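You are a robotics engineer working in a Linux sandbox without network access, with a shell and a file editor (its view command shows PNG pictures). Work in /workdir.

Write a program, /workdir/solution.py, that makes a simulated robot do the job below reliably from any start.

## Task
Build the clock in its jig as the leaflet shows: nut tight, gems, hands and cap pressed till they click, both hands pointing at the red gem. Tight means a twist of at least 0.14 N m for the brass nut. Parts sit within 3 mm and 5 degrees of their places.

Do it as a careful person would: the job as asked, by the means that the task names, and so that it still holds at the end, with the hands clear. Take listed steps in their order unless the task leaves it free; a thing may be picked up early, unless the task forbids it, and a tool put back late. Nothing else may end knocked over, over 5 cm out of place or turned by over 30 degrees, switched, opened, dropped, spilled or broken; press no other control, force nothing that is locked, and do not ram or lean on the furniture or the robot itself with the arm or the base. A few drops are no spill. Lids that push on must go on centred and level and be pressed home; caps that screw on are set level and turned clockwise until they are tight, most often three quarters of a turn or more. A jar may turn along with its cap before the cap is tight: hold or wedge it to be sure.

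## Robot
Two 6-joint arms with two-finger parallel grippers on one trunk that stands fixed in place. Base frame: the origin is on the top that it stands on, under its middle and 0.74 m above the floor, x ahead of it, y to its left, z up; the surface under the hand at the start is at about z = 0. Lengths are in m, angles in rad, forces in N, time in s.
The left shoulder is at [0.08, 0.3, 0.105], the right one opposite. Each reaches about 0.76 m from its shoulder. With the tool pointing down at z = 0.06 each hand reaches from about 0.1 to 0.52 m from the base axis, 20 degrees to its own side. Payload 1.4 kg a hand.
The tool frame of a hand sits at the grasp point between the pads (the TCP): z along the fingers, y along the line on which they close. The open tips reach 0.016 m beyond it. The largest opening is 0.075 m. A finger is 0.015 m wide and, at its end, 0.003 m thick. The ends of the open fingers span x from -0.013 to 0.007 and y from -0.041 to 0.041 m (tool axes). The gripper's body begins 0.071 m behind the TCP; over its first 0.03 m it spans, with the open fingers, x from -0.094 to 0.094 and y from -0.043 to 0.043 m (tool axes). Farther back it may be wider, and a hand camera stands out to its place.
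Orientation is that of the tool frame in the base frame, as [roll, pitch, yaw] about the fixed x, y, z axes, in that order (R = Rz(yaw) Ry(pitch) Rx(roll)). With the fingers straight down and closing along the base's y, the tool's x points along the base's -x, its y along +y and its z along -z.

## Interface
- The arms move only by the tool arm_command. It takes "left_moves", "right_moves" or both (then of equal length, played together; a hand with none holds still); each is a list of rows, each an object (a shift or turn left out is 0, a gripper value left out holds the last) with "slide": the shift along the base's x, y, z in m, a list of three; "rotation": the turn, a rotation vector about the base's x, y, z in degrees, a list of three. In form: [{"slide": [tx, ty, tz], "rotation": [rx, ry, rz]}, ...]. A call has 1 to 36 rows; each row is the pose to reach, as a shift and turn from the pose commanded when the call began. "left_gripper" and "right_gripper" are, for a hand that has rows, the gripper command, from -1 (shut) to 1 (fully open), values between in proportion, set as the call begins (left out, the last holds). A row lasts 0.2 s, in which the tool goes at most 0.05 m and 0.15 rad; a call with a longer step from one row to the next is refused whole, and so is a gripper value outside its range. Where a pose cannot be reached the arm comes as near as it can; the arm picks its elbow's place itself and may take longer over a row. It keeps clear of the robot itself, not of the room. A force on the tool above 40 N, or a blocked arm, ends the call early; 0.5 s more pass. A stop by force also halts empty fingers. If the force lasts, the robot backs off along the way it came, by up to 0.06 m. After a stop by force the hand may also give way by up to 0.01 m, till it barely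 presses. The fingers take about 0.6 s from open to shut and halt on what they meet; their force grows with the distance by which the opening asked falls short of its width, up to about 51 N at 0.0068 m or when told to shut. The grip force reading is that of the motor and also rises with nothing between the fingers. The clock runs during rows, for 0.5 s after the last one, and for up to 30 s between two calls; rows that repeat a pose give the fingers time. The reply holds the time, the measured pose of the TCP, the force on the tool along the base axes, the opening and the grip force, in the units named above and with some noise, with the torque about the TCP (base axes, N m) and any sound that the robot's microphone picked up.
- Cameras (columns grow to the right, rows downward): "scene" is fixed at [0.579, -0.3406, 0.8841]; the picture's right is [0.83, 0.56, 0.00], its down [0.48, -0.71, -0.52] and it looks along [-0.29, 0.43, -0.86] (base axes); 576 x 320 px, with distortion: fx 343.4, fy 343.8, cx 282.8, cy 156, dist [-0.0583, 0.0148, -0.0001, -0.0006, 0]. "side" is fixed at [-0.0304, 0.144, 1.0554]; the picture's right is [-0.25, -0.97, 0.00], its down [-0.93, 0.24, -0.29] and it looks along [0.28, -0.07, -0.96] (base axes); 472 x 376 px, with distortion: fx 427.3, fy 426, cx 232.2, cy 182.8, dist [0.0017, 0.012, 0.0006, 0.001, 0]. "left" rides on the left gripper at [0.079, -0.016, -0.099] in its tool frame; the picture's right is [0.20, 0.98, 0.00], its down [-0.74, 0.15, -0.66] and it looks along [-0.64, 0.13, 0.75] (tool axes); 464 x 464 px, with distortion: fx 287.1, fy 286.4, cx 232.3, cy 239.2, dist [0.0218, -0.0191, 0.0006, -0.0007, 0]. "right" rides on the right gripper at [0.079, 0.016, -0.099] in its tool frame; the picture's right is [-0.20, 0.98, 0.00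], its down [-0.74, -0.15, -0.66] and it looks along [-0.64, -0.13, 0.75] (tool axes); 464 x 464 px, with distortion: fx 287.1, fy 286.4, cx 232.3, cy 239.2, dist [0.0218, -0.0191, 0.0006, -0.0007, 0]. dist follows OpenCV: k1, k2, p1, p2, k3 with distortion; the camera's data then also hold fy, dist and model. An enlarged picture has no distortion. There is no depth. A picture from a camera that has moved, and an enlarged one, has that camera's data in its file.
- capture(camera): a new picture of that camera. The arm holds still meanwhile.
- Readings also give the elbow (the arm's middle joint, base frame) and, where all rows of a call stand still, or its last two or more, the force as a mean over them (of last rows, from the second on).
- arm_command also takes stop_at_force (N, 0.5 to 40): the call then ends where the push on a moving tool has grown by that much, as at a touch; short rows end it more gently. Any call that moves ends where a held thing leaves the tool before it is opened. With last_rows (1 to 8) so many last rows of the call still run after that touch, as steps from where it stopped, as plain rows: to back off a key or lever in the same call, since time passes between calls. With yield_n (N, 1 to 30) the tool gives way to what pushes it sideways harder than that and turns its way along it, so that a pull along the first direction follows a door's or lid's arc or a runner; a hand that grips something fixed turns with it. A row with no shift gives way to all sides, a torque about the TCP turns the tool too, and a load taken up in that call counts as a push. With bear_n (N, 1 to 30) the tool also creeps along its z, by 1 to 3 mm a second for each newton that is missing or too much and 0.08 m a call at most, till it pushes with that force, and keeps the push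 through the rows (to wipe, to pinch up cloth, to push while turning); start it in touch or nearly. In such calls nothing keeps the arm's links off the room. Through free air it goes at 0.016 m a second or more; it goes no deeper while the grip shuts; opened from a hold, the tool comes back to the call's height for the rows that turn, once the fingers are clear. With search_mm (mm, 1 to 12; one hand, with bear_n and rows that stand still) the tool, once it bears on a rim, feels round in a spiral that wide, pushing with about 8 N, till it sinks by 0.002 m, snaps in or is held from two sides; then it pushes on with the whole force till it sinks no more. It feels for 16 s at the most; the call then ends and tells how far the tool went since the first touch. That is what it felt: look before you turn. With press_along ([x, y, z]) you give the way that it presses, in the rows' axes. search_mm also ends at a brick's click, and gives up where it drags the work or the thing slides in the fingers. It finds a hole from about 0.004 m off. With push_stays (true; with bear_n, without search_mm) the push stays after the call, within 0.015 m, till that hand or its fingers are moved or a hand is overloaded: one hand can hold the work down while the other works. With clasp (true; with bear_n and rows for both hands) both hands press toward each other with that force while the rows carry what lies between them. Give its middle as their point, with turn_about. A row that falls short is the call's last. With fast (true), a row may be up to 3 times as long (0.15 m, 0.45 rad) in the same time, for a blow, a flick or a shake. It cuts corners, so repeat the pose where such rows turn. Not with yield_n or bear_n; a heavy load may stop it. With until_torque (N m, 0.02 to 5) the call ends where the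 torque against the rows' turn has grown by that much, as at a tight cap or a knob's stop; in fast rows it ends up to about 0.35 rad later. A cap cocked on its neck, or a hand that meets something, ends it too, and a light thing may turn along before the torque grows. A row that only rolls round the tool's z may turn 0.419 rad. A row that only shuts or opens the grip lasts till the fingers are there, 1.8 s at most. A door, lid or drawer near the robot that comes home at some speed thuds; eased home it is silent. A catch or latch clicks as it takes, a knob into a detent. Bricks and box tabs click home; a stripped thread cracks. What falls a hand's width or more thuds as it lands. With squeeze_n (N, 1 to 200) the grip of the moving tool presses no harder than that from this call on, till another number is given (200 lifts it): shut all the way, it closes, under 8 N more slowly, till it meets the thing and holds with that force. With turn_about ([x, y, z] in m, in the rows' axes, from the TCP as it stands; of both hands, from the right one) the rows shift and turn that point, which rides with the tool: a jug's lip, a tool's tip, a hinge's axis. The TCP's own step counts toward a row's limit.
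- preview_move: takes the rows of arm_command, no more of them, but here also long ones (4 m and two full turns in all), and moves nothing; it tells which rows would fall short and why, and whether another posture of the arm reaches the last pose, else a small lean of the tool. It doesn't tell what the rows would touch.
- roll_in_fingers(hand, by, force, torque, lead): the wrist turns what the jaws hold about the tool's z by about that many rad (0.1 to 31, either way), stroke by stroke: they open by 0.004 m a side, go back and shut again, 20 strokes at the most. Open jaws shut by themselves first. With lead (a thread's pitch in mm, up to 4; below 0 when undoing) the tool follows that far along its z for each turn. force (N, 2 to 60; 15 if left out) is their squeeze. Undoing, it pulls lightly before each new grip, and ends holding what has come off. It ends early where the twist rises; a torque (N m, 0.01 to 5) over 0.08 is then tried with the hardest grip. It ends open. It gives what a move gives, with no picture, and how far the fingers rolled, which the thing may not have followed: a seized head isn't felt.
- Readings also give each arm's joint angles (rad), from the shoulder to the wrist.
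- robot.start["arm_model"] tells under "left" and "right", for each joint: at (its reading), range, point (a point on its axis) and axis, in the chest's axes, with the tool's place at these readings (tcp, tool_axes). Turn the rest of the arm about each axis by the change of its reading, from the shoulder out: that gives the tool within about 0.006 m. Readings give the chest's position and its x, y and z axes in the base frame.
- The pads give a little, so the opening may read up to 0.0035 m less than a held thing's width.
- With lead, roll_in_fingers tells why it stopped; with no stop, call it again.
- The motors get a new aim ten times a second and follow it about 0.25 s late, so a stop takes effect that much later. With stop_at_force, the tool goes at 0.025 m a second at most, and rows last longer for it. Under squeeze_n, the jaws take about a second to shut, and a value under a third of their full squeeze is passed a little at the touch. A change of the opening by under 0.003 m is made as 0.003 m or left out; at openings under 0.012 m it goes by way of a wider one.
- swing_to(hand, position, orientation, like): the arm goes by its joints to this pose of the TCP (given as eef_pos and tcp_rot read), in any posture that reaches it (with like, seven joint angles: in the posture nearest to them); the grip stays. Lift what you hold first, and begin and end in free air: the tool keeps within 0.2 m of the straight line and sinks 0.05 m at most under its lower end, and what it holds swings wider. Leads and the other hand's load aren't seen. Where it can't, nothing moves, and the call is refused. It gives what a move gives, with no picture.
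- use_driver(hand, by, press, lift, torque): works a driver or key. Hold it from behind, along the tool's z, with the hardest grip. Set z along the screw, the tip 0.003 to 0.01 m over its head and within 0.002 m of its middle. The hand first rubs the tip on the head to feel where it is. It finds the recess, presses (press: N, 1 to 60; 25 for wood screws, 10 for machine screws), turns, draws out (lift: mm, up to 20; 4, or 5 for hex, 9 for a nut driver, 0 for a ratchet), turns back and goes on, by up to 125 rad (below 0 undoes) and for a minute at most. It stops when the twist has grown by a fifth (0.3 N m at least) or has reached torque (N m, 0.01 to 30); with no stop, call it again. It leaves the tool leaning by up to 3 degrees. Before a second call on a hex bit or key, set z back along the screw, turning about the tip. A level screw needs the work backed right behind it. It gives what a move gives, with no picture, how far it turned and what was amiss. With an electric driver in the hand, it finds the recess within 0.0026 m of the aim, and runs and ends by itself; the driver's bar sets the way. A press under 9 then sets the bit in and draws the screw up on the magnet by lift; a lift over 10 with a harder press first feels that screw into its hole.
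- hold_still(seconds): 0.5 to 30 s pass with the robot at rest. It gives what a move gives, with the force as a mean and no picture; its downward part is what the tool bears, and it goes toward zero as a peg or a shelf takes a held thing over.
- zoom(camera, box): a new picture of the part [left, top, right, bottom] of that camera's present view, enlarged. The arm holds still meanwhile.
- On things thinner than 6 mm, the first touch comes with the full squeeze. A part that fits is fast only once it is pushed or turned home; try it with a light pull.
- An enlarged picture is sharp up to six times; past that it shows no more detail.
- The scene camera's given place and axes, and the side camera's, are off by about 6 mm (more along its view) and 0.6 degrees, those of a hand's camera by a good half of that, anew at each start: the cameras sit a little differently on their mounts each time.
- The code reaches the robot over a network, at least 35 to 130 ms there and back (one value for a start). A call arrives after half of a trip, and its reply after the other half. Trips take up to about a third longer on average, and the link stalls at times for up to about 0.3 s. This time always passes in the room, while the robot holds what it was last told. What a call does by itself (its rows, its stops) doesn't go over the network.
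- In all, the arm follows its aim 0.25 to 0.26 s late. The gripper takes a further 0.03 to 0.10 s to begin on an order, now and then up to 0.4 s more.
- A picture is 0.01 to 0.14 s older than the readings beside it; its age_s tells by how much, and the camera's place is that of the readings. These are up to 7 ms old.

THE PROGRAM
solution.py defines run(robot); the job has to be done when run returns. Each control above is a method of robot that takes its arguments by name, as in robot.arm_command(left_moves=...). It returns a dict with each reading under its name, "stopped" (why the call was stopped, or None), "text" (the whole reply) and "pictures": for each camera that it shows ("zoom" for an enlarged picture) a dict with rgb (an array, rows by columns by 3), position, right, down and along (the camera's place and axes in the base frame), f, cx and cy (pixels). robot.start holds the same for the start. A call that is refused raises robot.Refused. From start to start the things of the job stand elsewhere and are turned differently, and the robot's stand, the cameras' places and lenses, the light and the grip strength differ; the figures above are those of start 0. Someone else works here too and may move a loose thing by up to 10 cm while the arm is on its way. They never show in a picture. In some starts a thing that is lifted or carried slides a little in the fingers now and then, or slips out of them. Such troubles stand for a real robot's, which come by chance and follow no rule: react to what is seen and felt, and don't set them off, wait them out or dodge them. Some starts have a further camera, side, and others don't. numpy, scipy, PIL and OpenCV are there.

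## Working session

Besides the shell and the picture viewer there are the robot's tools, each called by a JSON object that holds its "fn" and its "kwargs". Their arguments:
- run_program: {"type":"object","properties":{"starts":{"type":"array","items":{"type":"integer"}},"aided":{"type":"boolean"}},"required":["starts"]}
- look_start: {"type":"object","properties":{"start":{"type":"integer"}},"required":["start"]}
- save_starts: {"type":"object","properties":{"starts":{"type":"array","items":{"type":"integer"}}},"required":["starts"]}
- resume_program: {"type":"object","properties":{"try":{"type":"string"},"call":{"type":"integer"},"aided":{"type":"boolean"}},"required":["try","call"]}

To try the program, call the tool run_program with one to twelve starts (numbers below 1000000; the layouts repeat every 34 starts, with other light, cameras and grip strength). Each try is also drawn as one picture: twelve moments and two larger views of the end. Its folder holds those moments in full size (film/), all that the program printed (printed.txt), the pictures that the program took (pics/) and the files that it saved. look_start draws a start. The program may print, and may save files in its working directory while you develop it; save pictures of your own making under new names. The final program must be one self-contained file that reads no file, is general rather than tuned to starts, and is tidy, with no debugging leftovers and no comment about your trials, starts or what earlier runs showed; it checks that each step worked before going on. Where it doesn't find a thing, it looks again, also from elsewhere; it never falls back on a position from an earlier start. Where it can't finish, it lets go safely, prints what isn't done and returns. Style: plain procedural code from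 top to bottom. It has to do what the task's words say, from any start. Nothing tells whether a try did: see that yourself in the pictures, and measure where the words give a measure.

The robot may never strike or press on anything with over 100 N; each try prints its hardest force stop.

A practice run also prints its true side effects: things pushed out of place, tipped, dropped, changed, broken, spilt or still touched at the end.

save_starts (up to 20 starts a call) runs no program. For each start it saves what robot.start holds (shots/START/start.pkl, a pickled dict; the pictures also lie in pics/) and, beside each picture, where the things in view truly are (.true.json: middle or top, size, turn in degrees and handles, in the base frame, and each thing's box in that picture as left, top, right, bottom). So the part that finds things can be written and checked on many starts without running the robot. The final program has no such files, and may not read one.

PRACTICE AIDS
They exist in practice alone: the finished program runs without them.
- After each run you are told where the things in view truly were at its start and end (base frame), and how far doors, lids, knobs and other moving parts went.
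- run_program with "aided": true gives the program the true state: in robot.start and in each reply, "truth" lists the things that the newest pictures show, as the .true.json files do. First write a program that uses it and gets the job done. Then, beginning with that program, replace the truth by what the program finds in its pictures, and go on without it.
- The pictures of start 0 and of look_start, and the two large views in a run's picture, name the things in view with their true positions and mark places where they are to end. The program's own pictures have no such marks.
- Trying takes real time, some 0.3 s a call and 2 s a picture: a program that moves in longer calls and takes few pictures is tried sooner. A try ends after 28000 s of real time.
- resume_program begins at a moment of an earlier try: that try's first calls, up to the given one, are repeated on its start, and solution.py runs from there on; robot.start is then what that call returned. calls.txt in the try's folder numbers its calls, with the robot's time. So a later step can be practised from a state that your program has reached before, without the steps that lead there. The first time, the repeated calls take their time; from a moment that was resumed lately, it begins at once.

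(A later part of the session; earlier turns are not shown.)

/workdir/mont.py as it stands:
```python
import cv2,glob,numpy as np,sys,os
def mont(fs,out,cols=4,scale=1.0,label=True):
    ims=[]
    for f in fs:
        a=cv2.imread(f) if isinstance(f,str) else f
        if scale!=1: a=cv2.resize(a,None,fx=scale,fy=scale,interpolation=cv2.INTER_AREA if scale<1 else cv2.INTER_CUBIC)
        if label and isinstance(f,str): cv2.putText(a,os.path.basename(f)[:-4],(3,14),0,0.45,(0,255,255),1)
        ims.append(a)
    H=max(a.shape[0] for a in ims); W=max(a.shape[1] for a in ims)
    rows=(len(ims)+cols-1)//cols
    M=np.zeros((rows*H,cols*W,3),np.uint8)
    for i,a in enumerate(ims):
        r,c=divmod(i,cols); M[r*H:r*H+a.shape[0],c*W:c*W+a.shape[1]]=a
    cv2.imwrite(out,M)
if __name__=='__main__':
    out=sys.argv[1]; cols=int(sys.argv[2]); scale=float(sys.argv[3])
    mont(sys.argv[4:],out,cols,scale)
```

```bash
cd /workdir && cat src/50_search* src/60_plan* src/70_handle*
```

```text
# ---------------------------------------------------------------- looking round

surveyed = []
fallen = set()


def look_from_above(hand, point, aside=0.0):
    T = viewpoint(hand, point, room_around(things), aside=aside)
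    if T is None:
        return None
    park(partner(hand))
    travel(hand, T)
    return take(hand)


def search(kinds, near, seen=(), within=1.0):
    """Looks over the table, nearest to a point first, till one more thing of these kinds is noted."""
    spots = [0.28, the("base").T[1, 3], 0] + grid([0.24, 0.44, 0], 0.04)
    spots[:, 2] = height_at(floor_map(), spots)
    spots = spots[(spots[:, 2] < 0.05) & (np.linalg.norm((spots - near)[:, :2], axis=1) < within)]
    views, known = list(seen), len(loose(*kinds))
    while len(loose(*kinds)) == known:
        for view in views:
            sight = spots - view.eye
            spots = spots[~(in_sight(view, spots, 8 * MM) & (np.linalg.norm(sight, axis=1) < 0.31) & (unit(sight) @ view.T[:3, 2] > 0.8))]
        if not len(spots):
            return False
        spots = spots[np.argsort(np.linalg.norm((spots - near)[:, :2], axis=1))]
        spot, spots = spots[0], spots[1:]
        hand = min(HANDS, key=lambda hand: abs(np.linalg.norm(spot - ARM_BASE[hand]) - 0.25))
        views = list(filter(None, [look_from_above(hand, spot)]))
        for kind in set(kinds) & set(LARGE):
            find_large(views, kind, LEVEL)
        find_small(views, set(kinds) & fallen)
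        log("search", kinds, spot / MM, len(views), [(thing.kind, where(thing.T)) for thing in loose(*kinds)])
    return True


def survey():
    """Calibrates both arms and their cameras, and notes where everything lies."""
    for hand in HANDS:
        mount_given[hand] = inverse(read_pose[hand]) @ camera_pose(robot.start["pictures"][hand])
        first = view_of(hand, robot.start["pictures"][hand])
        lenses[hand] = Record(K=first.K, dist=first.dist, size=np.array(first.rgb.shape[1::-1]))
        follow(hand, [shifted(tool(hand), [-0.03, 0, 0.15 - tool(hand)[2, 3]])], gap=FULL_GAP)
    views = []
    for hand, bearings in (("right", (-10, 30, 70)), ("left", (-70, -30, 10, 50))):
        for bearing in np.array(bearings) * DEG:
            travel(hand, pose(hand_turn(bearing, 3 * DEG), placed(level(ARM_BASE[hand], bearing), [0.21, 0, 0.175])))
            views.append(take(hand))
        own = views[-len(bearings):]
        learn_colour_cast(own)
        find_fingers([refreshed(view) for view in own])
        if hand == "right":
            park(hand)
    for kind in ("base", "tray", "dial"):
        find_large([refreshed(view) for view in views], kind, ROUGH)
    base = the("base").T[:3, 3]
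    dial = the("dial").T[:3, 3] if all_of("dial") else base + [0.04, 0.27, 0.03]
    tray = the("tray").T[:3, 3] + TRAY_TOP * UP if all_of("tray") else base + [-0.04, -0.23, 0]
    board = base + [0.12, -0.24, BOARD_TOP]
    for hand, point, aside in (("left", dial, 50), ("left", dial, -40), ("left", base + BASE_TOP * UP, 50), ("left", base + BASE_TOP * UP, -50),
                               ("left", tray, 0), ("left", board, 0), ("right", base + BASE_TOP * UP, 0), ("right", tray, -50),
                               ("right", tray, 50), ("right", board, 0), ("right", board + [-0.09, -0.13, 0], 0)):
        views += filter(None, [look_from_above(hand, point, aside * DEG)])
    take_bearings(views, (0.03, 6 * MM))
    for kind, near in (("dial", dial), ("tray", tray), ("board", board)):
        if not all_of(kind):
            find_large(views[7:], kind, LEVEL)
    take_bearings(views, (3 * MM,))
    for kind, near in (("dial", dial), ("tray", tray), ("board", board)):
        if not all_of(kind):
            search([kind], near)
    the("base").fixed = True
    find_small(views)
    log("survey", [(thing.kind, where(thing.T)) for thing in things])
    surveyed.extend(views)


# ---------------------------------------------------------------- choosing grasps

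# Width between the pads, and how high over the part's underside the finger tips end, in mm; the squeeze in N.
GRIPS = {"movement": (8, 19, 200), "rubber washer": (24, -2.5, 7), "steel washer": (22, -2.5, 20), "nut": (22, 1, 200),
         "hour hand": (14, 1.2, 200), "minute hand": (14, 1.2, 200), "cap": (13, 1.2, 200), **dict.fromkeys(GEMS, (16, 1.7, 200))}
HOVER = 0.022


def width_of(kind):
    return GRIPS[kind][0] * MM


def open_gap(kind):
    return width_of(kind) + (14 if kind == "movement" else 9) * MM


def grasp(kind, azimuth, lean, higher):
    """A pose of the tool in the part's frame."""
    R = hand_turn(azimuth, lean)
    across, depth = 0.0, 3.5 * MM
    if abs(lean) < 38 * DEG:
        across = np.clip(8 * np.sin(lean), -3, 3) * MM
        depth = (waist(kind)[2] - GRIPS[kind][1] * MM - (6.25 * MM - abs(across)) * abs(np.sin(lean))) / np.cos(lean)
    return pose(R, waist(kind) - R @ [0.25 * MM + across, 0, 0.016 - depth + higher])


def strain(hand, T, rise, margin):
    """How awkward it is to hold T and to rise from it; infinite where the joints have less than margin left."""
    (q, low), (_, high) = joints_for(hand, T), joints_for(hand, shifted(T, rise * UP))
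    room = min(low, high)
    reach = np.linalg.norm((T[:3, 3] - ARM_BASE[hand])[:2])
    return np.inf if room < margin else 2 * max(0.3 - room, 0) + 0.06 * abs(q[5]) + 0.15 * abs(q[4]) + 7 * max(reach - 0.44, 0)


def ways_to_pick(thing, room):
    """Yields the grasps that can be reached, the easiest first."""
    kind, T = thing.kind, thing.T
    if kind not in POINTED:
        T = pose(turn(UP * np.arctan2(T[1, 2], T[0, 2])) @ turn([0, tilt_of(T), 0]), T[:3, 3])
    ways = []
    for azimuth in (-15, 0, 15, 165, 180, 195) if "hand" in kind else range(0, 360, 15):
        for lean in range(-180, 180, 5):
            R = T[:3, :3] @ hand_turn(azimuth * DEG, lean * DEG)
            if R[2, 2] < -np.cos(41 * DEG) and abs(R[2, 1]) < 0.2:
                G = T @ grasp(kind, azimuth * DEG, lean * DEG, 0)
                for hand in HANDS:
                    cost = strain(hand, G, HOVER, 0.06) + abs(lean) * DEG + 0.3 * np.arccos(-R[2, 2]) + 3 * abs(R[2, 1])
                    if np.linalg.norm((tool(hand) - G)[:3, 3]) < 0.05:
                        cost += 0.4 * np.linalg.norm(difference(tool(hand), G)[:3]) - 0.4
                    cost += 0.5 * sum(pick.hand == hand and np.linalg.norm(difference(pick.T, G) * [1, 1, 1, 20, 20, 20]) < 0.5 for pick in thing.tried)
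                    ways += [(cost + 0.4 * higher, hand, azimuth, lean, higher) for higher in (0, 1, 2, 3) if cost < np.inf]
    for cost, hand, azimuth, lean, higher in sorted(ways):
        G = T @ grasp(kind, azimuth * DEG, lean * DEG, higher * MM)
        if fits(room, G, open_gap(kind)):
            yield Record(cost=cost, hand=hand, T=G, inside=inverse(G) @ T, lean=lean * DEG, key=(hand, lean, azimuth * (kind in POINTED)))


def way_to_set(hand, kind, inside, step, room, margin):
    """The easiest pose of the tool that puts the held part in one of the step's free seats, or None."""
    ways = []
    for seat in step.seats:
        for spin in [0] if kind in POINTED else range(0, 360, 10):
            spun = seat @ level((0, 0, 0), spin * DEG)
            T = step.host.T @ spun @ inverse(inside)
            ways.append(Record(cost=strain(hand, T, step.entry + 0.012, margin), seat=seat, spun=spun, T=T))
    for way in sorted(ways, key=lambda way: way.cost):
        if way.cost < np.inf and fits(room, shifted(way.T, (step.drop + 4 * MM) * UP), open_gap(kind)):
            return way
    return None


def free_spots(thing):
    """Free places on the table that both arms reach, the best first."""
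    spots = [0.29, 0.0, 0] + grid([0.15, 0.3, 0], 0.01)
    taken = height_map(all_but(thing), 0.07 if thing.kind in POINTED else 0.04)
    spots = spots[height_at(taken, spots) == 0]
    left, right = (np.linalg.norm(spots - ARM_BASE[hand], axis=1) for hand in HANDS)
    spots, chosen = spots[np.argsort(np.maximum(left, right - 0.04))], []
    for spot in spots:
        if len(chosen) < 6 and all(np.linalg.norm(spot - rest) > 0.04 for rest in chosen):
            chosen.append(spot)
    return chosen


def way_to_lay(hand, kind, inside, spots, room, margin):
    """A pose of the tool that lays the held part on the table, as upright as can be and handy for the left arm."""
    ways = []
    for rank, spot in enumerate(spots):
        for heading in bearing_of(hand, spot) + np.arange(-105, 106, 15) * DEG:
            for lean in np.arange(-35, 41, 5) * DEG:
                R = hand_turn(heading, lean) @ inside[:3, :3]
                cost = 2 * tilt_of(R) + 0.3 * abs(lean) + 0.04 * rank
                if kind in POINTED:
                    cost += 8 * tilt_of(R) + 0.6 * abs(wrap(yaw_of(R) - bearing_of("left", spot)))
                ways.append((cost, spot, R))
    best = None
    for cost, spot, R in sorted(ways, key=lambda way: way[0]):
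        if best and cost > best.cost:
            break
        T = by_waist(kind, R, spot + UP * waist_height(kind, R, 0.0)) @ inverse(inside)
        cost += strain(hand, T, HOVER, margin)
        if cost < (best.cost if best else np.inf) and fits(room, shifted(T, (3 if "washer" in kind else 1) * MM * UP), open_gap(kind)):
            best = Record(cost=cost, T=T)
    return best


def plan(thing, step):
    """A grasp that takes the part straight to a seat, else one that lays it handier on the table, else None."""
    room = room_around(all_but(thing))
    picks, best, endings = [], None, {}
    for pick in ways_to_pick(thing, room):
        if best and pick.cost > best.total:
            break
        picks.append(pick)
        if abs(pick.lean) < 33 * DEG and thing.kind != "gem":
            if pick.key not in endings:
                endings[pick.key] = way_to_set(pick.hand, thing.kind, pick.inside, step, room, 0.08)
            pick.total, pick.direct = pick.cost + (endings[pick.key].cost if endings[pick.key] else np.inf), True
            if pick.total < (best.total if best else np.inf):
                best = pick
    if best and best.total < 1.6:
        return best
    spots, tried = free_spots(thing), set()
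    for pick in picks:
        if pick.key not in tried and len(tried) < 6:
            tried.add(pick.key)
            laying = way_to_lay(pick.hand, thing.kind, pick.inside, spots, room, 0.06)
            if laying and 1.0 + 0.5 * (pick.cost + laying.cost) < (best.total if best else np.inf):
                best = Record(**{**vars(pick), "total": 1.0 + 0.5 * (pick.cost + laying.cost), "direct": False})
    return best


# ---------------------------------------------------------------- picking up and laying down

STILL = [np.zeros(6)]
holding = {hand: None for hand in HANDS}


def gap_of(hand):
    return reading[hand + "_finger_gap"]


def set_gap(hand, gap, squeeze=200):
    return command(hand, STILL * 3, gap=gap, squeeze_n=squeeze)


def rise(hand, height):
    """Goes straight up, as far as the arm can."""
    while height > 0 and joints_for(hand, shifted(tool(hand), height * UP))[1] < -0.1:
        height -= 5 * MM
    follow(hand, [shifted(tool(hand), height * UP)], 0.012)


def span_of(kind):
    """The middle of the part in its own frame, and how far it reaches from there."""
    corners = corners_of(kind)
    middle = (corners.min(0) + corners.max(0)) / 2
    return middle, np.linalg.norm(corners - middle, axis=1).max()


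def inspect(hand, thing):
    """Takes a close look at a resting part. Returns whether it is there."""
    (middle, span), floors = span_of(thing.kind), floor_map()
    for reach in (0.013, 0.026):
        view = close_up(hand, placed(thing.T, middle), span + reach + 0.003)
        for kind in dict.fromkeys([thing.kind, *GEMS] if thing.kind in GEMS else [thing.kind]):
            found = locate(view, kind, ways_to_rest(view, kind, centre(thing), floors), reach, floors)
            if found and found.kind == "gem":
                found.kind = thing.kind
            if found and found.kind not in (kind, thing.kind):
                found = locate(view, found.kind, ways_to_rest(view, found.kind, centre(found), floors), 0.004, floors)
            twins = [twin for twin in all_but(thing) if found and twin.kind in GEMS and np.linalg.norm(centre(twin) - centre(found)) < 0.011]
            if found and found.quality > 0.4 and not any(twin.fixed for twin in twins):
                log("inspect", hand, found.kind, found.T, "q", found.quality, "s", found.score, "moved", (centre(found) - centre(thing)) / MM, "sunk", found.sunk / MM)
                trim[hand] += found.sunk
                thing.T, thing.kind = shifted(found.T, found.sunk * UP), found.kind
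                for twin in twins:
                    forget(twin)
                return True
        log("inspect failed", thing.kind, found and (found.quality, found.score))
    return False


def look_for(thing, within):
    """Looks round the place where a part has gone from."""
    forget(thing)
    search([thing.kind, "gem"] if thing.kind in GEMS else [thing.kind], centre(thing), within=within)


def look_for_fallen(thing):
    fallen.update([thing.kind, "gem"] if thing.kind in GEMS else [thing.kind])
    look_for(thing, 0.15)


def reach_for(hand, T):
    miss = difference(T, tool(hand))
    if np.linalg.norm(miss[3:]) > 0.015 or np.linalg.norm(miss[:3]) > 12 * DEG:
        park(partner(hand))
        travel(hand, T, holding[hand])
    settle(hand, T, 4 * MM, 4 * MM)


def pick_up(thing, pick, step):
    """Grips and lifts the part. Returns how it is held, or None where it isn't as it was thought to be."""
    kind = thing.kind
    for _ in range(4):
        hand = pick.hand
        log("plan", kind, thing.T, hand, pick.T, "lean", pick.lean / DEG, "direct", pick.direct, pick.total)
        if opening[hand] != open_gap(kind):
            set_gap(hand, open_gap(kind))
        reach_for(hand, shifted(pick.T, HOVER * UP))
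        if not inspect(hand, thing):
            look_for(thing, 0.12)
            return None
        pick = plan(thing, step)
        if thing.kind != kind or pick is None:
            return None
        miss = difference(shifted(pick.T, HOVER * UP), tool(hand))
        if pick.hand == hand and np.linalg.norm(miss[3:]) < 9 * MM and np.linalg.norm(miss[:3]) < 12 * DEG:
            break
    else:
        return None
    settle(hand, shifted(pick.T, 0.012 * UP), 2 * MM, 5 * MM)
    if not settle(hand, pick.T, 1.6 * MM, 0.9 * MM):
        rise(hand, HOVER)
        return None
    inside = inverse(tool(hand)) @ thing.T
    set_gap(hand, 0.0, GRIPS[kind][2])
    log("gap", gap_of(hand) / MM, dm(difference(pick.T, tool(hand))))
    if not -3.8 * MM < gap_of(hand) - width_of(kind) < 1.5 * MM:
        set_gap(hand, open_gap(kind))
        rise(hand, HOVER)
        return None
    squared = turn_onto(inside[:3, 2], inside[:3, 2] * [1, 0, 1]) @ inside[:3, :3]
    holding[hand] = Record(hand=hand, thing=thing, direct=pick.direct, inside=by_waist(kind, squared, placed(inside, waist(kind)) * [1, 0, 1]))
    rise(hand, HOVER)
    shown = gem_colour(check_grip(holding[hand]), thing.T) if kind in GEMS else kind
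    if shown not in (kind, "gem"):
        log("COLOUR", kind, shown)
        thing.kind, holding[hand].direct = shown, False
    return holding[hand]


def still_held(held):
    return gap_of(held.hand) > width_of(held.thing.kind) - 4.5 * MM


def check_grip(held):
    """Looks how the part sits in the fingers now, and returns that view."""
    hand, kind = held.hand, held.thing.kind
    if not still_held(held):
        raise Trouble(f"the {kind} slipped out of the fingers")
    middle, span = span_of(kind)
    view = close_up(hand, placed(tool(hand) @ held.inside, middle), span + 0.008)
    expected = view.tool @ by_waist(kind, held.inside[:3, :3], placed(held.inside, waist(kind)) * [1, 0, 1])
    slack = [1 * DEG, 3 * DEG, 5 * DEG if kind in POINTED else 1 * DEG, 1.5 * MM, 0.15 * MM, 2 * MM]
    found = fit_small(view, kind, expected, slack, 1.2 * MM, view.tool[:3, :3])
    if found.quality < 0.5 or np.linalg.norm(centre(found) - placed(expected, waist(kind))) > 1.5 * MM:
        starts = [by_waist(kind, turn(view.tool[:3, 1] * tip * DEG) @ expected[:3, :3], placed(expected, waist(kind)) + view.tool[:3, :3] @ [x * MM, 0, z * MM])
                  for tip, x, z in ((0, -2.5, 0), (0, 2.5, 0), (0, 0, 2.5), (0, 0, -2.5), (-10, 0, 0), (10, 0, 0), (-22, 0, 0), (22, 0, 0))]
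        starts += [T for _, T in overlay(view, kind, [expected] + starts[4:], 6 * MM)[:2]]
        others = [fit_small(view, kind, T, slack, 1.5 * MM, view.tool[:3, :3], expected) for T in starts]
        found = max([found] + others, key=lambda found: found.quality + 0.2 * found.score - 12 * np.linalg.norm(centre(found) - placed(expected, waist(kind))))
    log("in hand", kind, "q", found.quality, "s", found.score, dm(difference(inverse(view.tool) @ found.T, held.inside)), placed(inverse(view.tool) @ found.T, waist(kind)) / MM)
    if found.quality > 0.35:
        held.inside = inverse(view.tool) @ found.T
    held.thing.T = view.tool @ held.inside
    return view


def let_go(held, height=HOVER):
    held.thing.T = tool(held.hand) @ held.inside
    holding[held.hand] = None
    set_gap(held.hand, open_gap(held.thing.kind))
    rise(held.hand, height)


def lay_down(held):
    """Lays the part on the table."""
    hand, thing = held.hand, held.thing
    room = room_around(all_but(thing))
    way = way_to_lay(hand, thing.kind, held.inside, free_spots(thing), room, 0.02)
    if way is None:
        raise Trouble(f"there is no room to lay the {thing.kind} down")
    log("lay", way.T, way.T @ held.inside)
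    reach_for(hand, shifted(way.T, HOVER * UP))
    check_grip(held)
    lowest = min(clearance(room.fine, placed(way.T, points)) for points in (placed(held.inside, corners_of(thing.kind)), gripper_points(width_of(thing.kind))[0]))
    settle(hand, shifted(way.T, -lowest * UP), 4 * MM, 1 * MM)
    let_go(held)
    if not inspect(hand, thing):
        look_for(thing, 0.12)


def fetch(kind, step):
    """Finds a part of this kind and takes it so that it can go straight to a seat, laying it over if need be."""
    kinds = [kind, "gem"] if kind in GEMS else [kind]
    for _ in range(8):
        if not loose(*kinds) and not search(kinds, the("base").T[:3, 3] + [-0.12, -0.05, 0], surveyed if kind == "movement" else ()):
            raise Trouble(f"no {kind} was found")
        plans = [(pick, thing) for thing in loose(*kinds) if (pick := plan(thing, step))]
        if not plans:
            raise Trouble(f"the {kind} lies where it cannot be gripped")
        pick, thing = min(plans, key=lambda entry: entry[0].total + 5 * (entry[1].kind != kind))
        try:
            held = pick_up(thing, pick, step)
        finally:
            thing.tried.append(pick)
        if held and held.direct:
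            return held
        if held:
            lay_down(held)
    raise Trouble(f"the {kind} could not be gripped")


def recover(keep):
    """After a mishap: lifts the hands, lays down what they hold unless it is to be kept, and looks for what fell."""
    for hand in HANDS:
        held = holding[hand]
        if held and not still_held(held):
            holding[hand], held.thing.T = None, tool(hand) @ held.inside
            set_gap(hand, open_gap(held.thing.kind))
        if tool(hand)[2, 3] < 0.11:
            rise(hand, 0.03)
        if held and not holding[hand]:
            look_for_fallen(held.thing)
        elif held and not keep:
            lay_down(held)
```

```bash
cd /workdir && cat src/72_install* src/90_job* dev.py
```

```text
# ---------------------------------------------------------------- setting parts in

PUSH, SEARCH, TRIES, OVER_PIN = 28, 6, 5, 0.083
# The gap between the finger tips for pressing on a part, and the height of its top, in mm.
TOPS = {"rubber washer": (13, 4), "steel washer": (13, 2), "hour hand": (6, 8), "minute hand": (6, 8), "cap": (0, 12), **dict.fromkeys(GEMS, (0, 13.2))}


def move_jig(change):
    for thing in things:
        if thing.fixed:
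            thing.T = change @ thing.T


def check_host(hand, host, least=0.2):
    """Takes the place of the base or the dial anew, as this hand's camera sees it from where it is."""
    view, shape = take(hand), SHAPES[host.kind]
    slack = [0.7 * DEG, 0.7 * DEG, 2 * DEG, 4 * MM, 4 * MM, 2.5 * MM]
    found = fit([view], shape, host.T, slack, 4 * MM)
    if found.quality < 0.5 or np.linalg.norm((found.T - host.T)[:3, 3]) > 3 * MM:
        starts = match(view, shape, [shifted(host.T, z * MM * UP) for z in (-4, 0, 4)], grid([0.014, 0.014, 0], 2 * MM), 2 * MM)
        found = max([found] + [fit([view], shape, T, slack, 2.5 * MM, expected=host.T) for _, T in starts[:2]], key=lambda found: found.quality)
    log("host", host.kind, "q", found.quality, dm(difference(found.T, host.T)))
    if found.quality < least:
        raise Trouble(f"the {hand} camera does not show the {host.kind}")
    if host.fixed:
        move_jig(found.T @ inverse(host.T))
    host.T = found.T


def seat_of(step, height=0.0):
    return step.host.T @ step.spun @ pose(None, UP * height)


def offset_from_seat(held, step):
    return placed(inverse(seat_of(step)), (tool(held.hand) @ held.inside)[:3, 3])


def line_up(held, step):
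    """Brings the part right over its seat, looking at both before each move."""
    for _ in range(4):
        check_host(held.hand, step.host)
        check_grip(held)
        if held.thing.kind not in POINTED:
            step.spun = step.spun @ level((0, 0, 0), yaw_of(inverse(seat_of(step)) @ held.thing.T))
        off, askew = offset_from_seat(held, step), np.linalg.norm(difference(held.thing.T, seat_of(step))[:3])
        log("off", off / MM, askew / DEG)
        lined_up = np.hypot(*off[:2]) < 3.5 * MM and askew < 3 * DEG
        settle(held.hand, seat_of(step, step.entry + (3 if lined_up else 8) * MM) @ inverse(held.inside), (0.9 if lined_up else 1.8) * MM, 2 * MM)
        log("settled", offset_from_seat(held, step) / MM)
        if lined_up:
            return
    raise Trouble(f"the {held.thing.kind} could not be lined up")


def press(hand, force, search=None, rows=10):
    """Bears down, with a search after feeling round for a way in."""
    options = {"search_mm": search} if search else {}
    command(hand, STILL * (4 if search else rows), bear_n=force, press_along=[0, 0, -1], **options)


def sink_to(held, step, height, force):
    """Lets the part down till it bears, feeling for the way if it does so too high."""
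    for search in (None, None, SEARCH, None):
        press(held.hand, force, search)
        log("sunk to", offset_from_seat(held, step) / MM, reading[held.hand + "_contact_force"])
        if not still_held(held):
            break
        if offset_from_seat(held, step)[2] < height + 3.5 * MM:
            return
    raise Trouble(f"the {held.thing.kind} does not go down to its seat")


def clicked():
    return any("snap" in sound or "click" in sound for sound in sounds)


def lower_movement(held, step):
    sink_to(held, step, 0.0, 6)


def lower_washer(held, step):
    """Threads the washer on the shaft as far as the top of the thread, from where it slides down by itself."""
    follow(held.hand, [seat_of(step, step.drop) @ inverse(held.inside)], 0.005)
    check_grip(held)
    log("washer at", offset_from_seat(held, step) / MM)
    if np.hypot(*offset_from_seat(held, step)[:2]) > 4.5 * MM:
        raise Trouble(f"the {held.thing.kind} does not go over the shaft")


def lower_nut(held, step):
    follow(held.hand, [seat_of(step, 0.014) @ inverse(held.inside)], 0.004)
    sink_to(held, step, step.drop, 3)


def press_in(held, step):
    """Presses the part till it clicks, feeling for the hole if it doesn't. One that is in without a click is left there."""
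    hand = held.hand
    sink_to(held, step, 3 * MM, 5)
    for search in (None, SEARCH, None):
        press(hand, PUSH, search)
        log("pressed to", offset_from_seat(held, step) / MM, reading[hand + "_contact_force"])
        press(hand, 1, rows=5)
        log("relaxed to", offset_from_seat(held, step) / MM, reading[hand + "_contact_force"])
        if clicked():
            return
    check_host(hand, step.host)
    check_grip(held)
    log("no click at", offset_from_seat(held, step) / MM)
    if np.linalg.norm(offset_from_seat(held, step) / [1.7 * MM, 1.7 * MM, 5 * MM]) > 1:
        rise(hand, 5 * MM)
        if not clicked():
            raise Trouble(f"the {held.thing.kind} does not find its way in")
        press(hand, 1)


def press_on_top(held, step, force):
    """Pushes the part down with the finger tips, which straddle the shaft where that stands out."""
    hand, (gap, top) = held.hand, TOPS[held.thing.kind]
    R = tool(hand)[:3, :3]
    lowest = [np.clip(-60 * R[2, 0], -5, 5) * MM, 0, 0.016]
    set_gap(hand, gap * MM)
    for height, allowed in ((0.018, 2 * MM), (0.008, 0.8 * MM)):
        settle(hand, pose(R, seat_of(step, top * MM + height)[:3, 3] - R @ lowest), allowed, 2 * MM)
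    press(hand, force)
    log("pressed on top", placed(inverse(seat_of(step)), placed(tool(hand), lowest)) / MM, reading[hand + "_contact_force"])
    press(hand, 1, rows=5)
    rise(hand, 0.03)
    set_gap(hand, open_gap(held.thing.kind))


def lies_home(held, step):
    """Looks whether the part lies level on its seat, or nearly."""
    kind = held.thing.kind
    check_host(held.hand, step.host)
    view = close_up(held.hand, seat_of(step)[:3, 3], span_of(kind)[1] + 0.02)
    found = max((fit_small(view, kind, seat_of(step, height), [5 * DEG] * 3 + [2 * MM, 2 * MM, 3 * MM], 2 * MM) for height in (0, 4 * MM)),
                key=lambda found: found.quality)
    lies = inverse(seat_of(step)) @ found.T
    log("lies", kind, lies, found.quality, found.score)
    turned = kind in POINTED and abs(yaw_of(lies)) > 5 * DEG
    return found.quality > 0.45 and np.linalg.norm(lies[:3, 3]) < 5.5 * MM and tilt_of(lies) < 6 * DEG and not turned


def washer_is_down(held, step):
    if lies_home(held, step):
        return True
    press_on_top(held, step, 3)
    return lies_home(held, step)


def nut_is_on(held, step):
    """Feels for the nut on the thread."""
    hand = held.hand
    settle(hand, seat_of(step, step.drop) @ inverse(held.inside), 2 * MM, 2 * MM)
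    set_gap(hand, 0.0, 10)
    there = still_held(held)
    set_gap(hand, open_gap("nut"))
    rise(hand, 0.035)
    return there


def has_clicked(held, step):
    for _ in range(2):
        if not clicked() and lies_home(held, step):
            press_on_top(held, step, PUSH)
    log("placed", lies_home(held, step))
    return clicked()


def set_in(held, step):
    """Takes the part to its seat, lets go and checks it. One that slips out over the seat may have dropped into it."""
    hand, thing = held.hand, held.thing
    way = way_to_set(hand, thing.kind, held.inside, step, room_around(all_but(thing)), 0.01)
    if way is None:
        raise Trouble(f"the {thing.kind} cannot reach its seat as it is held")
    step.spun = way.spun
    sounds.clear()
    reach_for(hand, shifted(way.T, (step.entry + 0.010) * UP))
    try:
        line_up(held, step)
        step.lower(held, step)
    except Trouble as trouble:
        log("TROUBLE in set_in", trouble, still_held(held))
        if still_held(held) and not clicked():
            raise
    let_go(held, max(OVER_PIN - placed(tool(hand), 0.016 * UP)[2], 0.0))
    thing.T = step.host.T @ way.seat
    if not step.is_home(held, step):
        look_for_fallen(thing)
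        raise Trouble(f"the {thing.kind} is not home")
    thing.T, thing.fixed = step.host.T @ way.seat, True


def install(kind, step):
    """Sets a part of this kind in a free seat of the step, and tries again where that fails."""
    for attempt in range(TRIES):
        try:
            if attempt:
                recover(keep=attempt % 2 == 1)
            return set_in(holding["left"] or holding["right"] or fetch(kind, step), step)
        except Trouble as trouble:
            print(f"{kind}: {trouble}")
            log("TROUBLE", kind, trouble)
    raise Trouble(f"the {kind} could not be set in")


# ---------------------------------------------------------------- the job

GEM_HOURS = {"red gem": (12,), "blue gem": (3, 6, 9), "green gem": (1, 4, 7, 10), "pink gem": (2, 5, 8, 11)}
JOB = ["movement", "rubber washer", "dial", "steel washer", "nut",
       *[kind for kind, hours in GEM_HOURS.items() for _ in hours], "hour hand", "minute hand", "cap"]
# On what a part goes, how it is lowered and checked, and in mm: how high its seat is on that, how far over the seat it enters, and is let go.
SEATS = {
    "movement": ("base", lower_movement, lies_home, 20, 20, 0),
    "rubber washer": ("base", lower_washer, washer_is_down, 36, 39, 21),
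    "steel washer": ("dial", lower_washer, washer_is_down, 4, 31, 13),
    "nut": ("dial", lower_nut, nut_is_on, 6, 29, 6),
    **dict.fromkeys(GEM_HOURS, ("dial", press_in, has_clicked, 4, 4, 0)),
    "hour hand": ("dial", press_in, has_clicked, 14, 20.5, 0),
    "minute hand": ("dial", press_in, has_clicked, 22, 12.5, 0),
    "cap": ("dial", press_in, has_clicked, 30, 4.5, 0),
}


def step_for(kind):
    host, lower, is_home, height, entry, drop = SEATS[kind]
    places = [turn(-UP * hour * np.pi / 6) @ [GEM_RING, 0, 0] for hour in GEM_HOURS[kind]] if kind in GEM_HOURS else [np.zeros(3)]
    seats = [level(place + height * MM * UP) for place in places]
    taken = [thing.T[:3, 3] for thing in all_of(kind) if thing.fixed]
    seats = [seat for seat in seats if all(np.linalg.norm((the(host).T @ seat)[:3, 3] - place) > 0.01 for place in taken)]
    return Record(host=the(host), seats=seats, entry=entry * MM, drop=drop * MM, lower=lower, is_home=is_home)


def do(item):
    if item == "dial":
        fit_dial()
    else:
        install(item, step_for(item))
    if item == "nut":
        checkpoint("nut on")
        tighten_nut()


def clear_hands():
    """Lays down what is still held and takes both hands away from the clock."""
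    for hand in sorted(HANDS, key=lambda hand: (holding[hand] is None, hand == "left")):
        try:
            if tool(hand)[2, 3] < 0.1:
                rise(hand, 0.04)
            if holding[hand] and still_held(holding[hand]):
                lay_down(holding[hand])
            park(hand)
        except Trouble as trouble:
            print(f"{hand} hand: {trouble}")


def run(given):
    global robot
    robot = given
    take_readings(robot.start)
    left_to_do = list(JOB)
    try:
        survey()
        checkpoint("survey")
        while left_to_do:
            do(left_to_do[0])
            checkpoint(left_to_do[0])
            left_to_do.pop(0)
    except Trouble as trouble:
        print(f"Stopped, because {trouble}.")
        log("STOPPED", trouble)
    clear_hands()
    print("Not done: " + ", ".join(left_to_do) if left_to_do else "The clock is built.")
import pickle, time, base64, zlib, traceback
LOG=open('log.txt','w'); REC=open('rec.pkl','wb'); CALLS=[0]; T0=time.time(); T1=[]
def fmt(x):
    if isinstance(x,np.ndarray): return np.round(x,1).tolist() if x.ndim==1 else where(x)
    return round(float(x),2) if isinstance(x,(float,np.floating)) else x
def where(T): return '(%.1f %.1f %.1f y%.1f t%.1f)'%(*T[:3,3]/MM,yaw_of(T)/DEG,tilt_of(T)/DEG)
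def log(*a): print('[%d %ds]'%(CALLS[0],time.time()-T0),*[fmt(x) for x in a],file=LOG,flush=True)
def dm(d): return 'r%s s%s'%(np.round(d[:3]/DEG,1).tolist(),np.round(d[3:]/MM,1).tolist())
def slim(r): return {**r,'pictures':{k:{**p,'rgb':None} for k,p in r.get('pictures',{}).items()}}
plain_call=call
def call(control,**a):
    if CALLS[0]==0 and REC.tell()==0: pickle.dump(robot.start,REC)
    CALLS[0]+=1
    if not T1: T1.append(time.time())
    if time.time()-T1[0]>globals().get('LIMIT',4800): log('TIMEOUT'); raise SystemError('out of real time')
    try: r=plain_call(control,**a)
    except Trouble as e:
        pickle.dump((control,a,str(e)),REC); REC.flush(); log('REFUSED',e); raise
    pickle.dump((control,a,slim(r)),REC); REC.flush()
    extra={k:v for k,v in r.items() if 'cx and cy' not in k and not k.startswith(HANDS+('chest',)) and k not in('text','clock','pictures','truth','arm_model','taken') and v is not None}
    for k in r:
        if 'out of reach' in k: extra[k[:20]]=str(r[k])[-70:]
    if extra: log('  >',control,{k:v for k,v in a.items() if 'moves' not in k},extra)
    return r
STATE=('things','fixes','arm_error','mount_error','mount_given','table_colour','opening','lenses','reading','read_pose','trim','holding','fallen','NAME')
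NAME={}
def checkpoint(name):
    log('CHECKPOINT',name); NAME['n']=name if name!='resumed' else NAME.get('n'); pickle.dump({k:globals()[k] for k in STATE},open('state_%d.pkl'%CALLS[0],'wb'))
def resume(r):
    global robot
    robot=r; log('start keys',[k for k in r.start if not k.startswith(HANDS)],r.start.get('clock'))
    st=pickle.loads(zlib.decompress(base64.b64decode(BLOB)))
    key=min(st,key=lambda k:abs(k-r.start.get('clock',k))); s=st[key]
    for k,v in s.items(): globals()[k]=v
    for t in things: t.tried=getattr(t,'tried',[])
    take_readings(r.start); checkpoint('resumed')
def go_on(r):
    resume(r); todo=list(JOB); the('base').fixed=True
    for t in things:
        if t.fixed and t.kind in todo: todo.remove(t.kind)
    try:
        if NAME.get('n')=='nut on': tighten_nut(); checkpoint('nut')
        while todo and todo[0] not in globals().get('UNTIL',()):
            if todo[0] not in globals().get('SKIP',()): do(todo[0]); checkpoint(todo[0])
            todo.pop(0)
    except Trouble as e: log('STOPPED',e); print('stopped',e)
    clear_hands(); print('not done',todo)
```

```bash
cd /workdir && cat src/75_dial* src/80_nut*; cat lg.sh m1.py k5.py vis.py res.py; ls runs; ls runs/029_* -d
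```

```text
# ---------------------------------------------------------------- the dial: pinched at its rim by the left hand, watched by the right

RIM_GAP, RIM_BITE, RIM_CLEAR = 0.022, 0.011, -0.014


def rim_grasp(angle, slant, pitch, bite=RIM_BITE):
    """A pose of the tool in the dial's frame: at this angle round the rim, slanted from the radius and pitched down, camera up."""
    R = turn(UP * (angle + slant + np.pi)) @ turn([0, pitch, 0]) @ np.array([[0.0, 0, 1], [-1, 0, 0], [0, -1, 0]])
    return pose(R, turn(UP * angle) @ [DIAL_RADIUS - bite, 0, 2 * MM] - 0.014 * R[:, 2])


def ways_to_pinch(D, slant, angles, pitches, gap, heights, lift):
    """For the dial at D: the costs, angles and pitches of the grasps that can be reached, left, and lifted."""
    ways = []
    for angle in np.array(angles) * DEG:
        for pitch in np.array(pitches) * DEG:
            poses = [D @ rim_grasp(angle, slant, pitch, bite) for bite in (RIM_BITE, RIM_CLEAR)]
            room = min(joints_for("left", shifted(T, height * UP))[1] for T in poses for height in (0, lift))
            if room > 0.04 and all(clearance(heights, placed(T, gripper_points(gap)[1])) > 2 * MM for T in poses):
                ways.append((4 * max(0.22 - room, 0) + pitch, angle, pitch))
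    return ways


def plan_dial(dial, seat):
    """How to pinch the dial where it lies and at its seat, so that little is left to turn."""
    heights, plans = height_map([thing for thing in things if thing is not dial], 4 * MM), []
    for slant in np.arange(-20, 71, 10) * DEG:
        picks = ways_to_pinch(dial.T, slant, range(0, 360, 5), (16, 20, 24), RIM_GAP, heights, 0.06)
        sets = ways_to_pinch(shifted(seat, 4 * MM * UP), slant, range(60, 300, 5), (6, 8, 10, 13), 0.012, heights, 0.06)
        plans += [(pick[0] + 2 * put[0] + 0.15 * abs(slant) + 0.3 * abs(wrap(pick[1] - put[1])) + 0.3 * abs(np.sin(2 * put[1])), slant, pick[1:], put[1:])
                  for pick in picks for put in sets]
    if not plans:
        raise Trouble("the dial lies where it cannot be gripped")
    return min(plans)[1:]


def watch(kind, T, reach, turns=(-6, -3, 0, 3, 6)):
    """Where the right camera shows the base or the dial, which is about at T."""
    view, slack = close_up("right", T[:3, 3], 0.135), [4 * DEG] * 3 + [0.01] * 3
    starts = [T @ level((0, 0, 0), a * DEG) for a in turns]
    ranked = match(view, SHAPES[kind], starts, grid([reach, reach, 0], reach / 4) @ view.T[:3, :3].T, reach / 4)
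    found = max((fit([view], SHAPES[kind], start, slack, 4 * MM) for start in (T, ranked[0][1], ranked[1][1])), key=lambda found: found.quality)
    righted = twelve_o_clock(view, found.T) if kind == "dial" else None
    if righted is not None:
        found = fit([view], SHAPES[kind], righted, slack, 2 * MM)
    log("watch", kind, found.quality, found.T, dm(difference(found.T, T)), righted is not None)
    if found.quality < 0.25:
        raise Trouble(f"the {kind} is not where it should be")
    return found.T


def post_watcher(seat):
    """Sets the right camera to watch the seat."""
    T = viewpoint("right", seat[:3, 3], room_around(things + [Record(kind="dial", T=shifted(seat, 0.1 * UP))]), 0.33)
    if T is None:
        raise Trouble("there is no place from which to watch the jig")
    park("left")
    travel("right", T)


def pinch_dial(seat):
    """Takes the dial up. Returns how it is held, with the grasps in which it was taken and is to be laid on the seat."""
    set_gap("left", RIM_GAP)
    for _ in range(3):
        dial = the("dial")
        slant, (angle, pitch), (last_angle, last_pitch) = plan_dial(dial, seat)
        log("dial plan", slant / DEG, angle / DEG, pitch / DEG, last_angle / DEG, last_pitch / DEG)
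        before = rim_grasp(angle, slant, pitch, RIM_CLEAR)
        travel("left", shifted(dial.T @ before, 0.05 * UP))
        try:
            check_host("left", dial, 0.28)
        except Trouble:
            look_for(dial, 1.0)
            post_watcher(seat)
            continue
        follow("left", [dial.T @ before], 0.012)
        settle("left", dial.T @ before, 1.5 * MM, 2 * MM)
        check_host("left", dial)
        settle("left", dial.T @ rim_grasp(angle, slant, pitch), 1.2 * MM, 1.5 * MM)
        set_gap("left", 0.0, 12)
        follow("left", [shifted(dial.T @ rim_grasp(angle, slant, pitch), 0.07 * UP)], 0.008)
        set_gap("left", 0.0)
        log("dial gap", gap_of("left") / MM)
        if gap_of("left") > 0.7 * MM:
            note("pedestal", flat_at(dial.T, 0))
            return Record(hand="left", thing=dial, inside=inverse(rim_grasp(angle, slant, 0)),
                          first=(dial.T, angle, slant, pitch), last=(seat, last_angle, slant, last_pitch))
        set_gap("left", RIM_GAP)
    raise Trouble("the dial could not be gripped")


def dial_over(held, place, height):
    """The pose of the tool that holds the dial's middle this high over the place."""
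    R = (place[0] @ rim_grasp(*place[1:]))[:3, :3]
    return pose(R, place[0][:3, 3] + height * UP - R @ held.inside[:3, 3])


def release_dial(held, place):
    """Lets the dial down on its far edge, opens, follows its near edge down and draws away."""
    follow("left", [dial_over(held, place, 0.010)], 0.004)
    held.thing.T = level(place[0][:3, 3], yaw_of(tool("left") @ held.inside))
    set_gap("left", 0.010)
    under, clear = (shifted(place[0] @ rim_grasp(*place[1:], bite), 4 * MM * UP) for bite in (RIM_BITE, RIM_CLEAR))
    follow("left", [under], 0.005)
    follow("left", [clear, shifted(clear, 0.06 * UP)], 0.008)


def lay_dial(seat, correction):
    """Lowers the dial over the movement's thread, turned as it comes. Where that fails it goes back to where it lay."""
    held = pinch_dial(seat)
    try:
        travel("left", dial_over(held, held.last, 0.055), held)
        for height in (0.045, 0.042, 0.028, 0.018):
            held.thing.T = correction @ watch("dial", inverse(correction) @ tool("left") @ held.inside, 0.012)
            held.inside = inverse(tool("left")) @ held.thing.T
            log("dial off", placed(inverse(seat), held.thing.T[:3, 3]) / MM, tilt_of(held.thing.T) / DEG)
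            settle("left", dial_over(held, held.last, height), 0.8 * MM, 2 * MM)
    except Trouble:
        follow("left", [dial_over(held, held.last, 0.06)], 0.008)
        travel("left", dial_over(held, held.first, 0.07), held)
        settle("left", dial_over(held, held.first, 0.035), 2 * MM, 2 * MM)
        release_dial(held, held.first)
        raise
    release_dial(held, held.last)


def turn_dial(seat, correction):
    """Strokes the dial's rim with the shut fingers till the peg drops into its hole."""
    dial, ended = the("dial"), None

    def at_rim(angle, radius, height=-4 * MM):
        return seat @ level((0, 0, 0), angle) @ pose(hand_turn(-np.pi / 2), [radius, 0, height + 0.016])

    set_gap("left", 0.0)
    for _ in range(12):
        dial.T = correction @ watch("dial", inverse(correction) @ flat_at(dial.T, seat[2, 3] + 2 * MM), 0.008, range(-15, 15, 3))
        lies = inverse(seat) @ dial.T
        log("dial lies", lies)
        if np.linalg.norm(lies[:3, 3]) > 9 * MM:
            raise Trouble("the dial is not on the movement's thread")
        if abs(yaw_of(lies)) < 3.5 * DEG and tilt_of(lies) + lies[2, 3] / PEG_RADIUS < 3.3 * DEG:
            rise("left", 0.04)
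            dial.T, dial.fixed = seat.copy(), True
            return
        sweep = -np.sign(yaw_of(lies)) * min(1.1 * abs(yaw_of(lies)) + 6 * DEG, 56 * DEG)
        arc = np.pi / 2 + sweep * np.linspace(-0.5, 0.5, 4 + int(abs(sweep) / (4 * DEG)))
        if ended is None:
            travel("left", at_rim(arc[0], 0.112, 0.03))
        else:
            follow("left", [at_rim(a, 0.112) for a in np.linspace(ended, arc[0], 4)])
        settle("left", at_rim(arc[0], 0.110), 2 * MM, 1.5 * MM)
        follow("left", [at_rim(a, 0.104) for a in [arc[0]] * 5 + list(arc)], bear_n=3, press_along=[0, -1, 0])
        log("stroked", inverse(seat) @ tool("left"), reading["left_contact_force"])
        ended = arc[-1]
        follow("left", [at_rim(ended, 0.112)], 0.006)
        dial.T = dial.T @ level((0, 0, 0), np.sign(sweep) * min(0.9 * abs(sweep), abs(yaw_of(lies))))
    raise Trouble("the dial does not drop onto its peg")


def fit_dial():
    seat = the("base").T @ level(BASE_TOP * UP)
    post_watcher(seat)
    correction = the("base").T @ inverse(watch("base", the("base").T, 0.012))
    for _ in range(3):
        try:
            if np.linalg.norm((the("dial").T - seat)[:3, 3]) > 9 * MM:
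                lay_dial(seat, correction)
                checkpoint("dial on")
            return turn_dial(seat, correction)
        except Trouble as trouble:
            print(f"dial: {trouble}")
            log("TROUBLE", "dial", trouble)
            rise("left", 0.03)
    raise Trouble("the dial could not be set in")


# ---------------------------------------------------------------- the nut

NUT_GAP, SNUG, TIGHT = 0.036, 0.1, 0.22


def over_nut(angle, height=0.0):
    axis = placed(the("dial").T, [0, 0, 0.0245 + height])
    return pose(hand_turn(bearing_of("left", axis) + angle * DEG), axis)


def nut_stroke(snug):
    """Turns the nut on by one stroke of the wrist. Returns the degrees turned, and whether the twist stopped it."""
    def present_angle():
        return wrap(yaw_of(inverse(over_nut(0)) @ tool("left"))) / -DEG

    first, last, pace = (80, -40, 5) if snug else (105, -105, 7)
    follow("left", [over_nut(a) for a in np.linspace(present_angle(), first, 2 + int(abs(first - present_angle()) / 20))], fast=True)
    settle("left", over_nut(first), 1.5 * MM, 2 * MM)
    set_gap("left", 0.0, 200 if snug else 20)
    if not -4 * MM < gap_of("left") - width_of("nut") < 2 * MM:
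        raise Trouble("the nut is not between the fingers")
    reply = follow("left", [over_nut(a) for a in np.arange(first - pace, last - 1, -pace)], until_torque=TIGHT if snug else SNUG)
    turned = first - present_angle()
    log("nut turned", turned, reply["stopped"], reading["left_contact_force"], reading["left_wrist_torque"])
    set_gap("left", NUT_GAP)
    return turned, "torque" in str(reply["stopped"])


def tighten_nut():
    """Runs the nut down stroke by stroke, and once it is snug turns it on with the hardest grip till it is tight."""
    total, snug, in_place = 0.0, False, False
    set_gap("left", NUT_GAP)
    for _ in range(22):
        try:
            if not in_place:
                reach_for("left", over_nut(0, 0.035))
                check_host("left", the("dial"))
                settle("left", over_nut(0, 0.022), 1.5 * MM, 4 * MM)
                follow("left", [over_nut(0)], 0.008)
            turned, stopped = nut_stroke(snug)
        except Trouble as trouble:
            print(f"nut: {trouble}")
            log("TROUBLE", "nut", trouble)
            set_gap("left", NUT_GAP)
            rise("left", 0.035)
            in_place = False
            continue
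        total, in_place = total + turned, True
        if snug and stopped and total > 4 * 360:
            rise("left", 0.04)
            return
        snug = stopped
    raise Trouble("the nut does not get tight")
#!/bin/bash
# lg.sh run from to [width]: log lines between two call numbers
awk -v a=$2 -v b=$3 '{n=substr($1,2)+0; if(n>=a&&n<=b) print}' runs/$1/log.txt | sed "s/; the commanded pose is now the measured one//g; s/, 'stopped in row [0-9]* ([a-z]* hand)': '[^']*'//; s/'press_along': \[0, 0, -1\]//; s/, /,/g" | cut -c1-${4:-170}
# m1.py run "[calls]" [size] [cols]: raw pictures
from vis import *
R=state(sys.argv[1]); ims=[]; sz=int(sys.argv[3]) if len(sys.argv)>3 else 320
for n in eval(sys.argv[2],{'P':pictures_of(R)}):
    v=view_at(R,n); ims.append(text(cv2.resize(draw(v,[]),(sz,sz),interpolation=cv2.INTER_AREA),f'{n} {v.camera[0]}'))
mont(ims,'v/a.png',int(sys.argv[4]) if len(sys.argv)>4 else 5)
from vis import *
run=sys.argv[1]; R=state(run,int(sys.argv[2])); ims=[]
for n in eval(sys.argv[3]):
    v=view_at(R,n); im=draw(v,[])
    ims.append(text(cv2.resize(im,(400,400),interpolation=cv2.INTER_AREA),f'{n} {v.camera[0]}'))
mont(ims,'v/a.png',4)
# offline helpers: from vis import *
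import glob,pickle,sys,time
exec(''.join(open(f).read() for f in sorted(glob.glob('/workdir/src/*.py'))))
from mont import mont
np.set_printoptions(precision=2,suppress=True,linewidth=170)
def begin(start):
    take_readings(start)
    for h in HANDS:
        if h in start['pictures']:
            mount_given[h]=inverse(read_pose[h])@camera_pose(start['pictures'][h]); f=view_of(h,start['pictures'][h]); lenses[h]=Record(K=f.K,dist=f.dist,size=np.array(f.rgb.shape[1::-1]))
def draw(view,items,scale=1,crop=None,flip=True):
    im=cv2.resize(view.raw[:,:,::-1].astype(np.uint8),None,fx=scale,fy=scale,interpolation=cv2.INTER_CUBIC); allp=[]
    for shape,T in items:
        P,N,C=outline_of(view,shape,T,600); P=P[in_sight(view,P)]
        uv=(project(view,P)+.5)*scale-.5; allp.append(uv)
        for u in uv: cv2.circle(im,tuple(np.round(u*16).astype(int)),8,(0,255,0),-1,cv2.LINE_AA,4)
    if crop and allp and len(np.concatenate(allp)):
        a=np.concatenate(allp); c=(a.min(0)+a.max(0))/2; r=int(np.ptp(a,axis=0).max()/2*1.25+8)
        im=cv2.resize(cv2.getRectSubPix(im,(2*r,2*r),tuple(map(float,c))),(crop,crop),interpolation=cv2.INTER_AREA)
    return im[::-1,::-1].copy() if flip else im
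def text(im,s):
    cv2.putText(im,str(s),(3,13),0,.45,(0,0,0),3); cv2.putText(im,str(s),(3,13),0,.45,(0,255,255),1); return im
NAME={}
def log(*a): pass
def dm(d): return 'r%s s%s'%(np.round(d[:3]/DEG,1).tolist(),np.round(d[3:]/MM,1).tolist())
def where(T): return '(%.1f %.1f %.1f y%.1f t%.1f)'%(*T[:3,3]/MM,yaw_of(T)/DEG,tilt_of(T)/DEG)
from replay import Replay
def state(run,n=None):
    """loads the last checkpoint at or before call n; returns the Replay"""
    R=Replay(run); begin(R.start); fs=sorted((int(f.split('_')[-1][:-4]),f) for f in glob.glob(R.dir+'/state_*.pkl'))
    fs=[f for k,f in fs if n is None or k<=n]
    if fs:
        for k,v in pickle.load(open(fs[-1],'rb')).items():
            g=globals().get(k,{})
            if isinstance(g,list): g[:]=v
            else: g.update(v)
    return R
def view_at(R,n):
    for c in R.calls[max(n-12,0):n]:
        if isinstance(c[2],dict): take_readings(c[2])
    r=R.reply(n)
    return view_of(R.calls[n-1][1]['camera'],list(r['pictures'].values())[0])
def pictures_of(R): return [i+1 for i in sorted(R.pic)]
import json
def truth_list(s): return list({(t['name'],tuple(t['centre'])):t for f in glob.glob(f'/workdir/shots/{int(s)%34}/pics/*.true.json') for t in json.load(open(f))['things']}.values())
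def truth(s): return {t['name']:t for t in truth_list(s)}
# res.py run:call [run:call ...] -> blob.py with the checkpoints, keyed by clock
from vis import *
import zlib,base64
out={}
for a in sys.argv[1:]:
    run,n=a.split(':'); n=int(n); R=state(run,n)
    for c in R.calls[:n]:
        if isinstance(c[2],dict): take_readings(c[2])
    clock=[c[2]['clock'] for c in R.calls[:n] if isinstance(c[2],dict) and 'clock' in c[2]][-1]
    out[clock]=pickle.loads(pickle.dumps({k:globals()[k] for k in ('things','arm_error','mount_error','mount_given','table_colour','opening','lenses','reading','read_pose','trim','holding','fallen','NAME')}))
    print(a,'-> call',len(open(R.dir+'/calls.txt').readlines())-len(R.calls)+n,clock,[(t.kind,t.fixed) for t in things if t.fixed])
open('blob.py','w').write('BLOB=%r\n'%base64.b64encode(zlib.compress(pickle.dumps(out))))
003_start0
004_start0
005_start25
006_start0
006_start2
006_start34
007_start0
007_start19
007_start27
007_start6
008_start0
008_start68
009_start0
009_start14
009_start19
009_start25
009_start27
009_start6
010_start0
010_start6
011_start0
012_start5
012_start6
013_start0
014_start0
015_start0
016_start0
017_start0
018_start0
019_start0
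020_start0
021_start0
022_start0
023_start0
024_start0
025_start0
026_start0
027_start1
027_start16
027_start2
027_start6
028_start1
029_start0
029_start1
029_start14
029_start19
029_start2
029_start20
029_start25
029_start3
029_start6
029_start9
runs/029_start0
runs/029_start1
runs/029_start14
runs/029_start19
runs/029_start2
runs/029_start20
runs/029_start25
runs/029_start3
runs/029_start6
runs/029_start9
```

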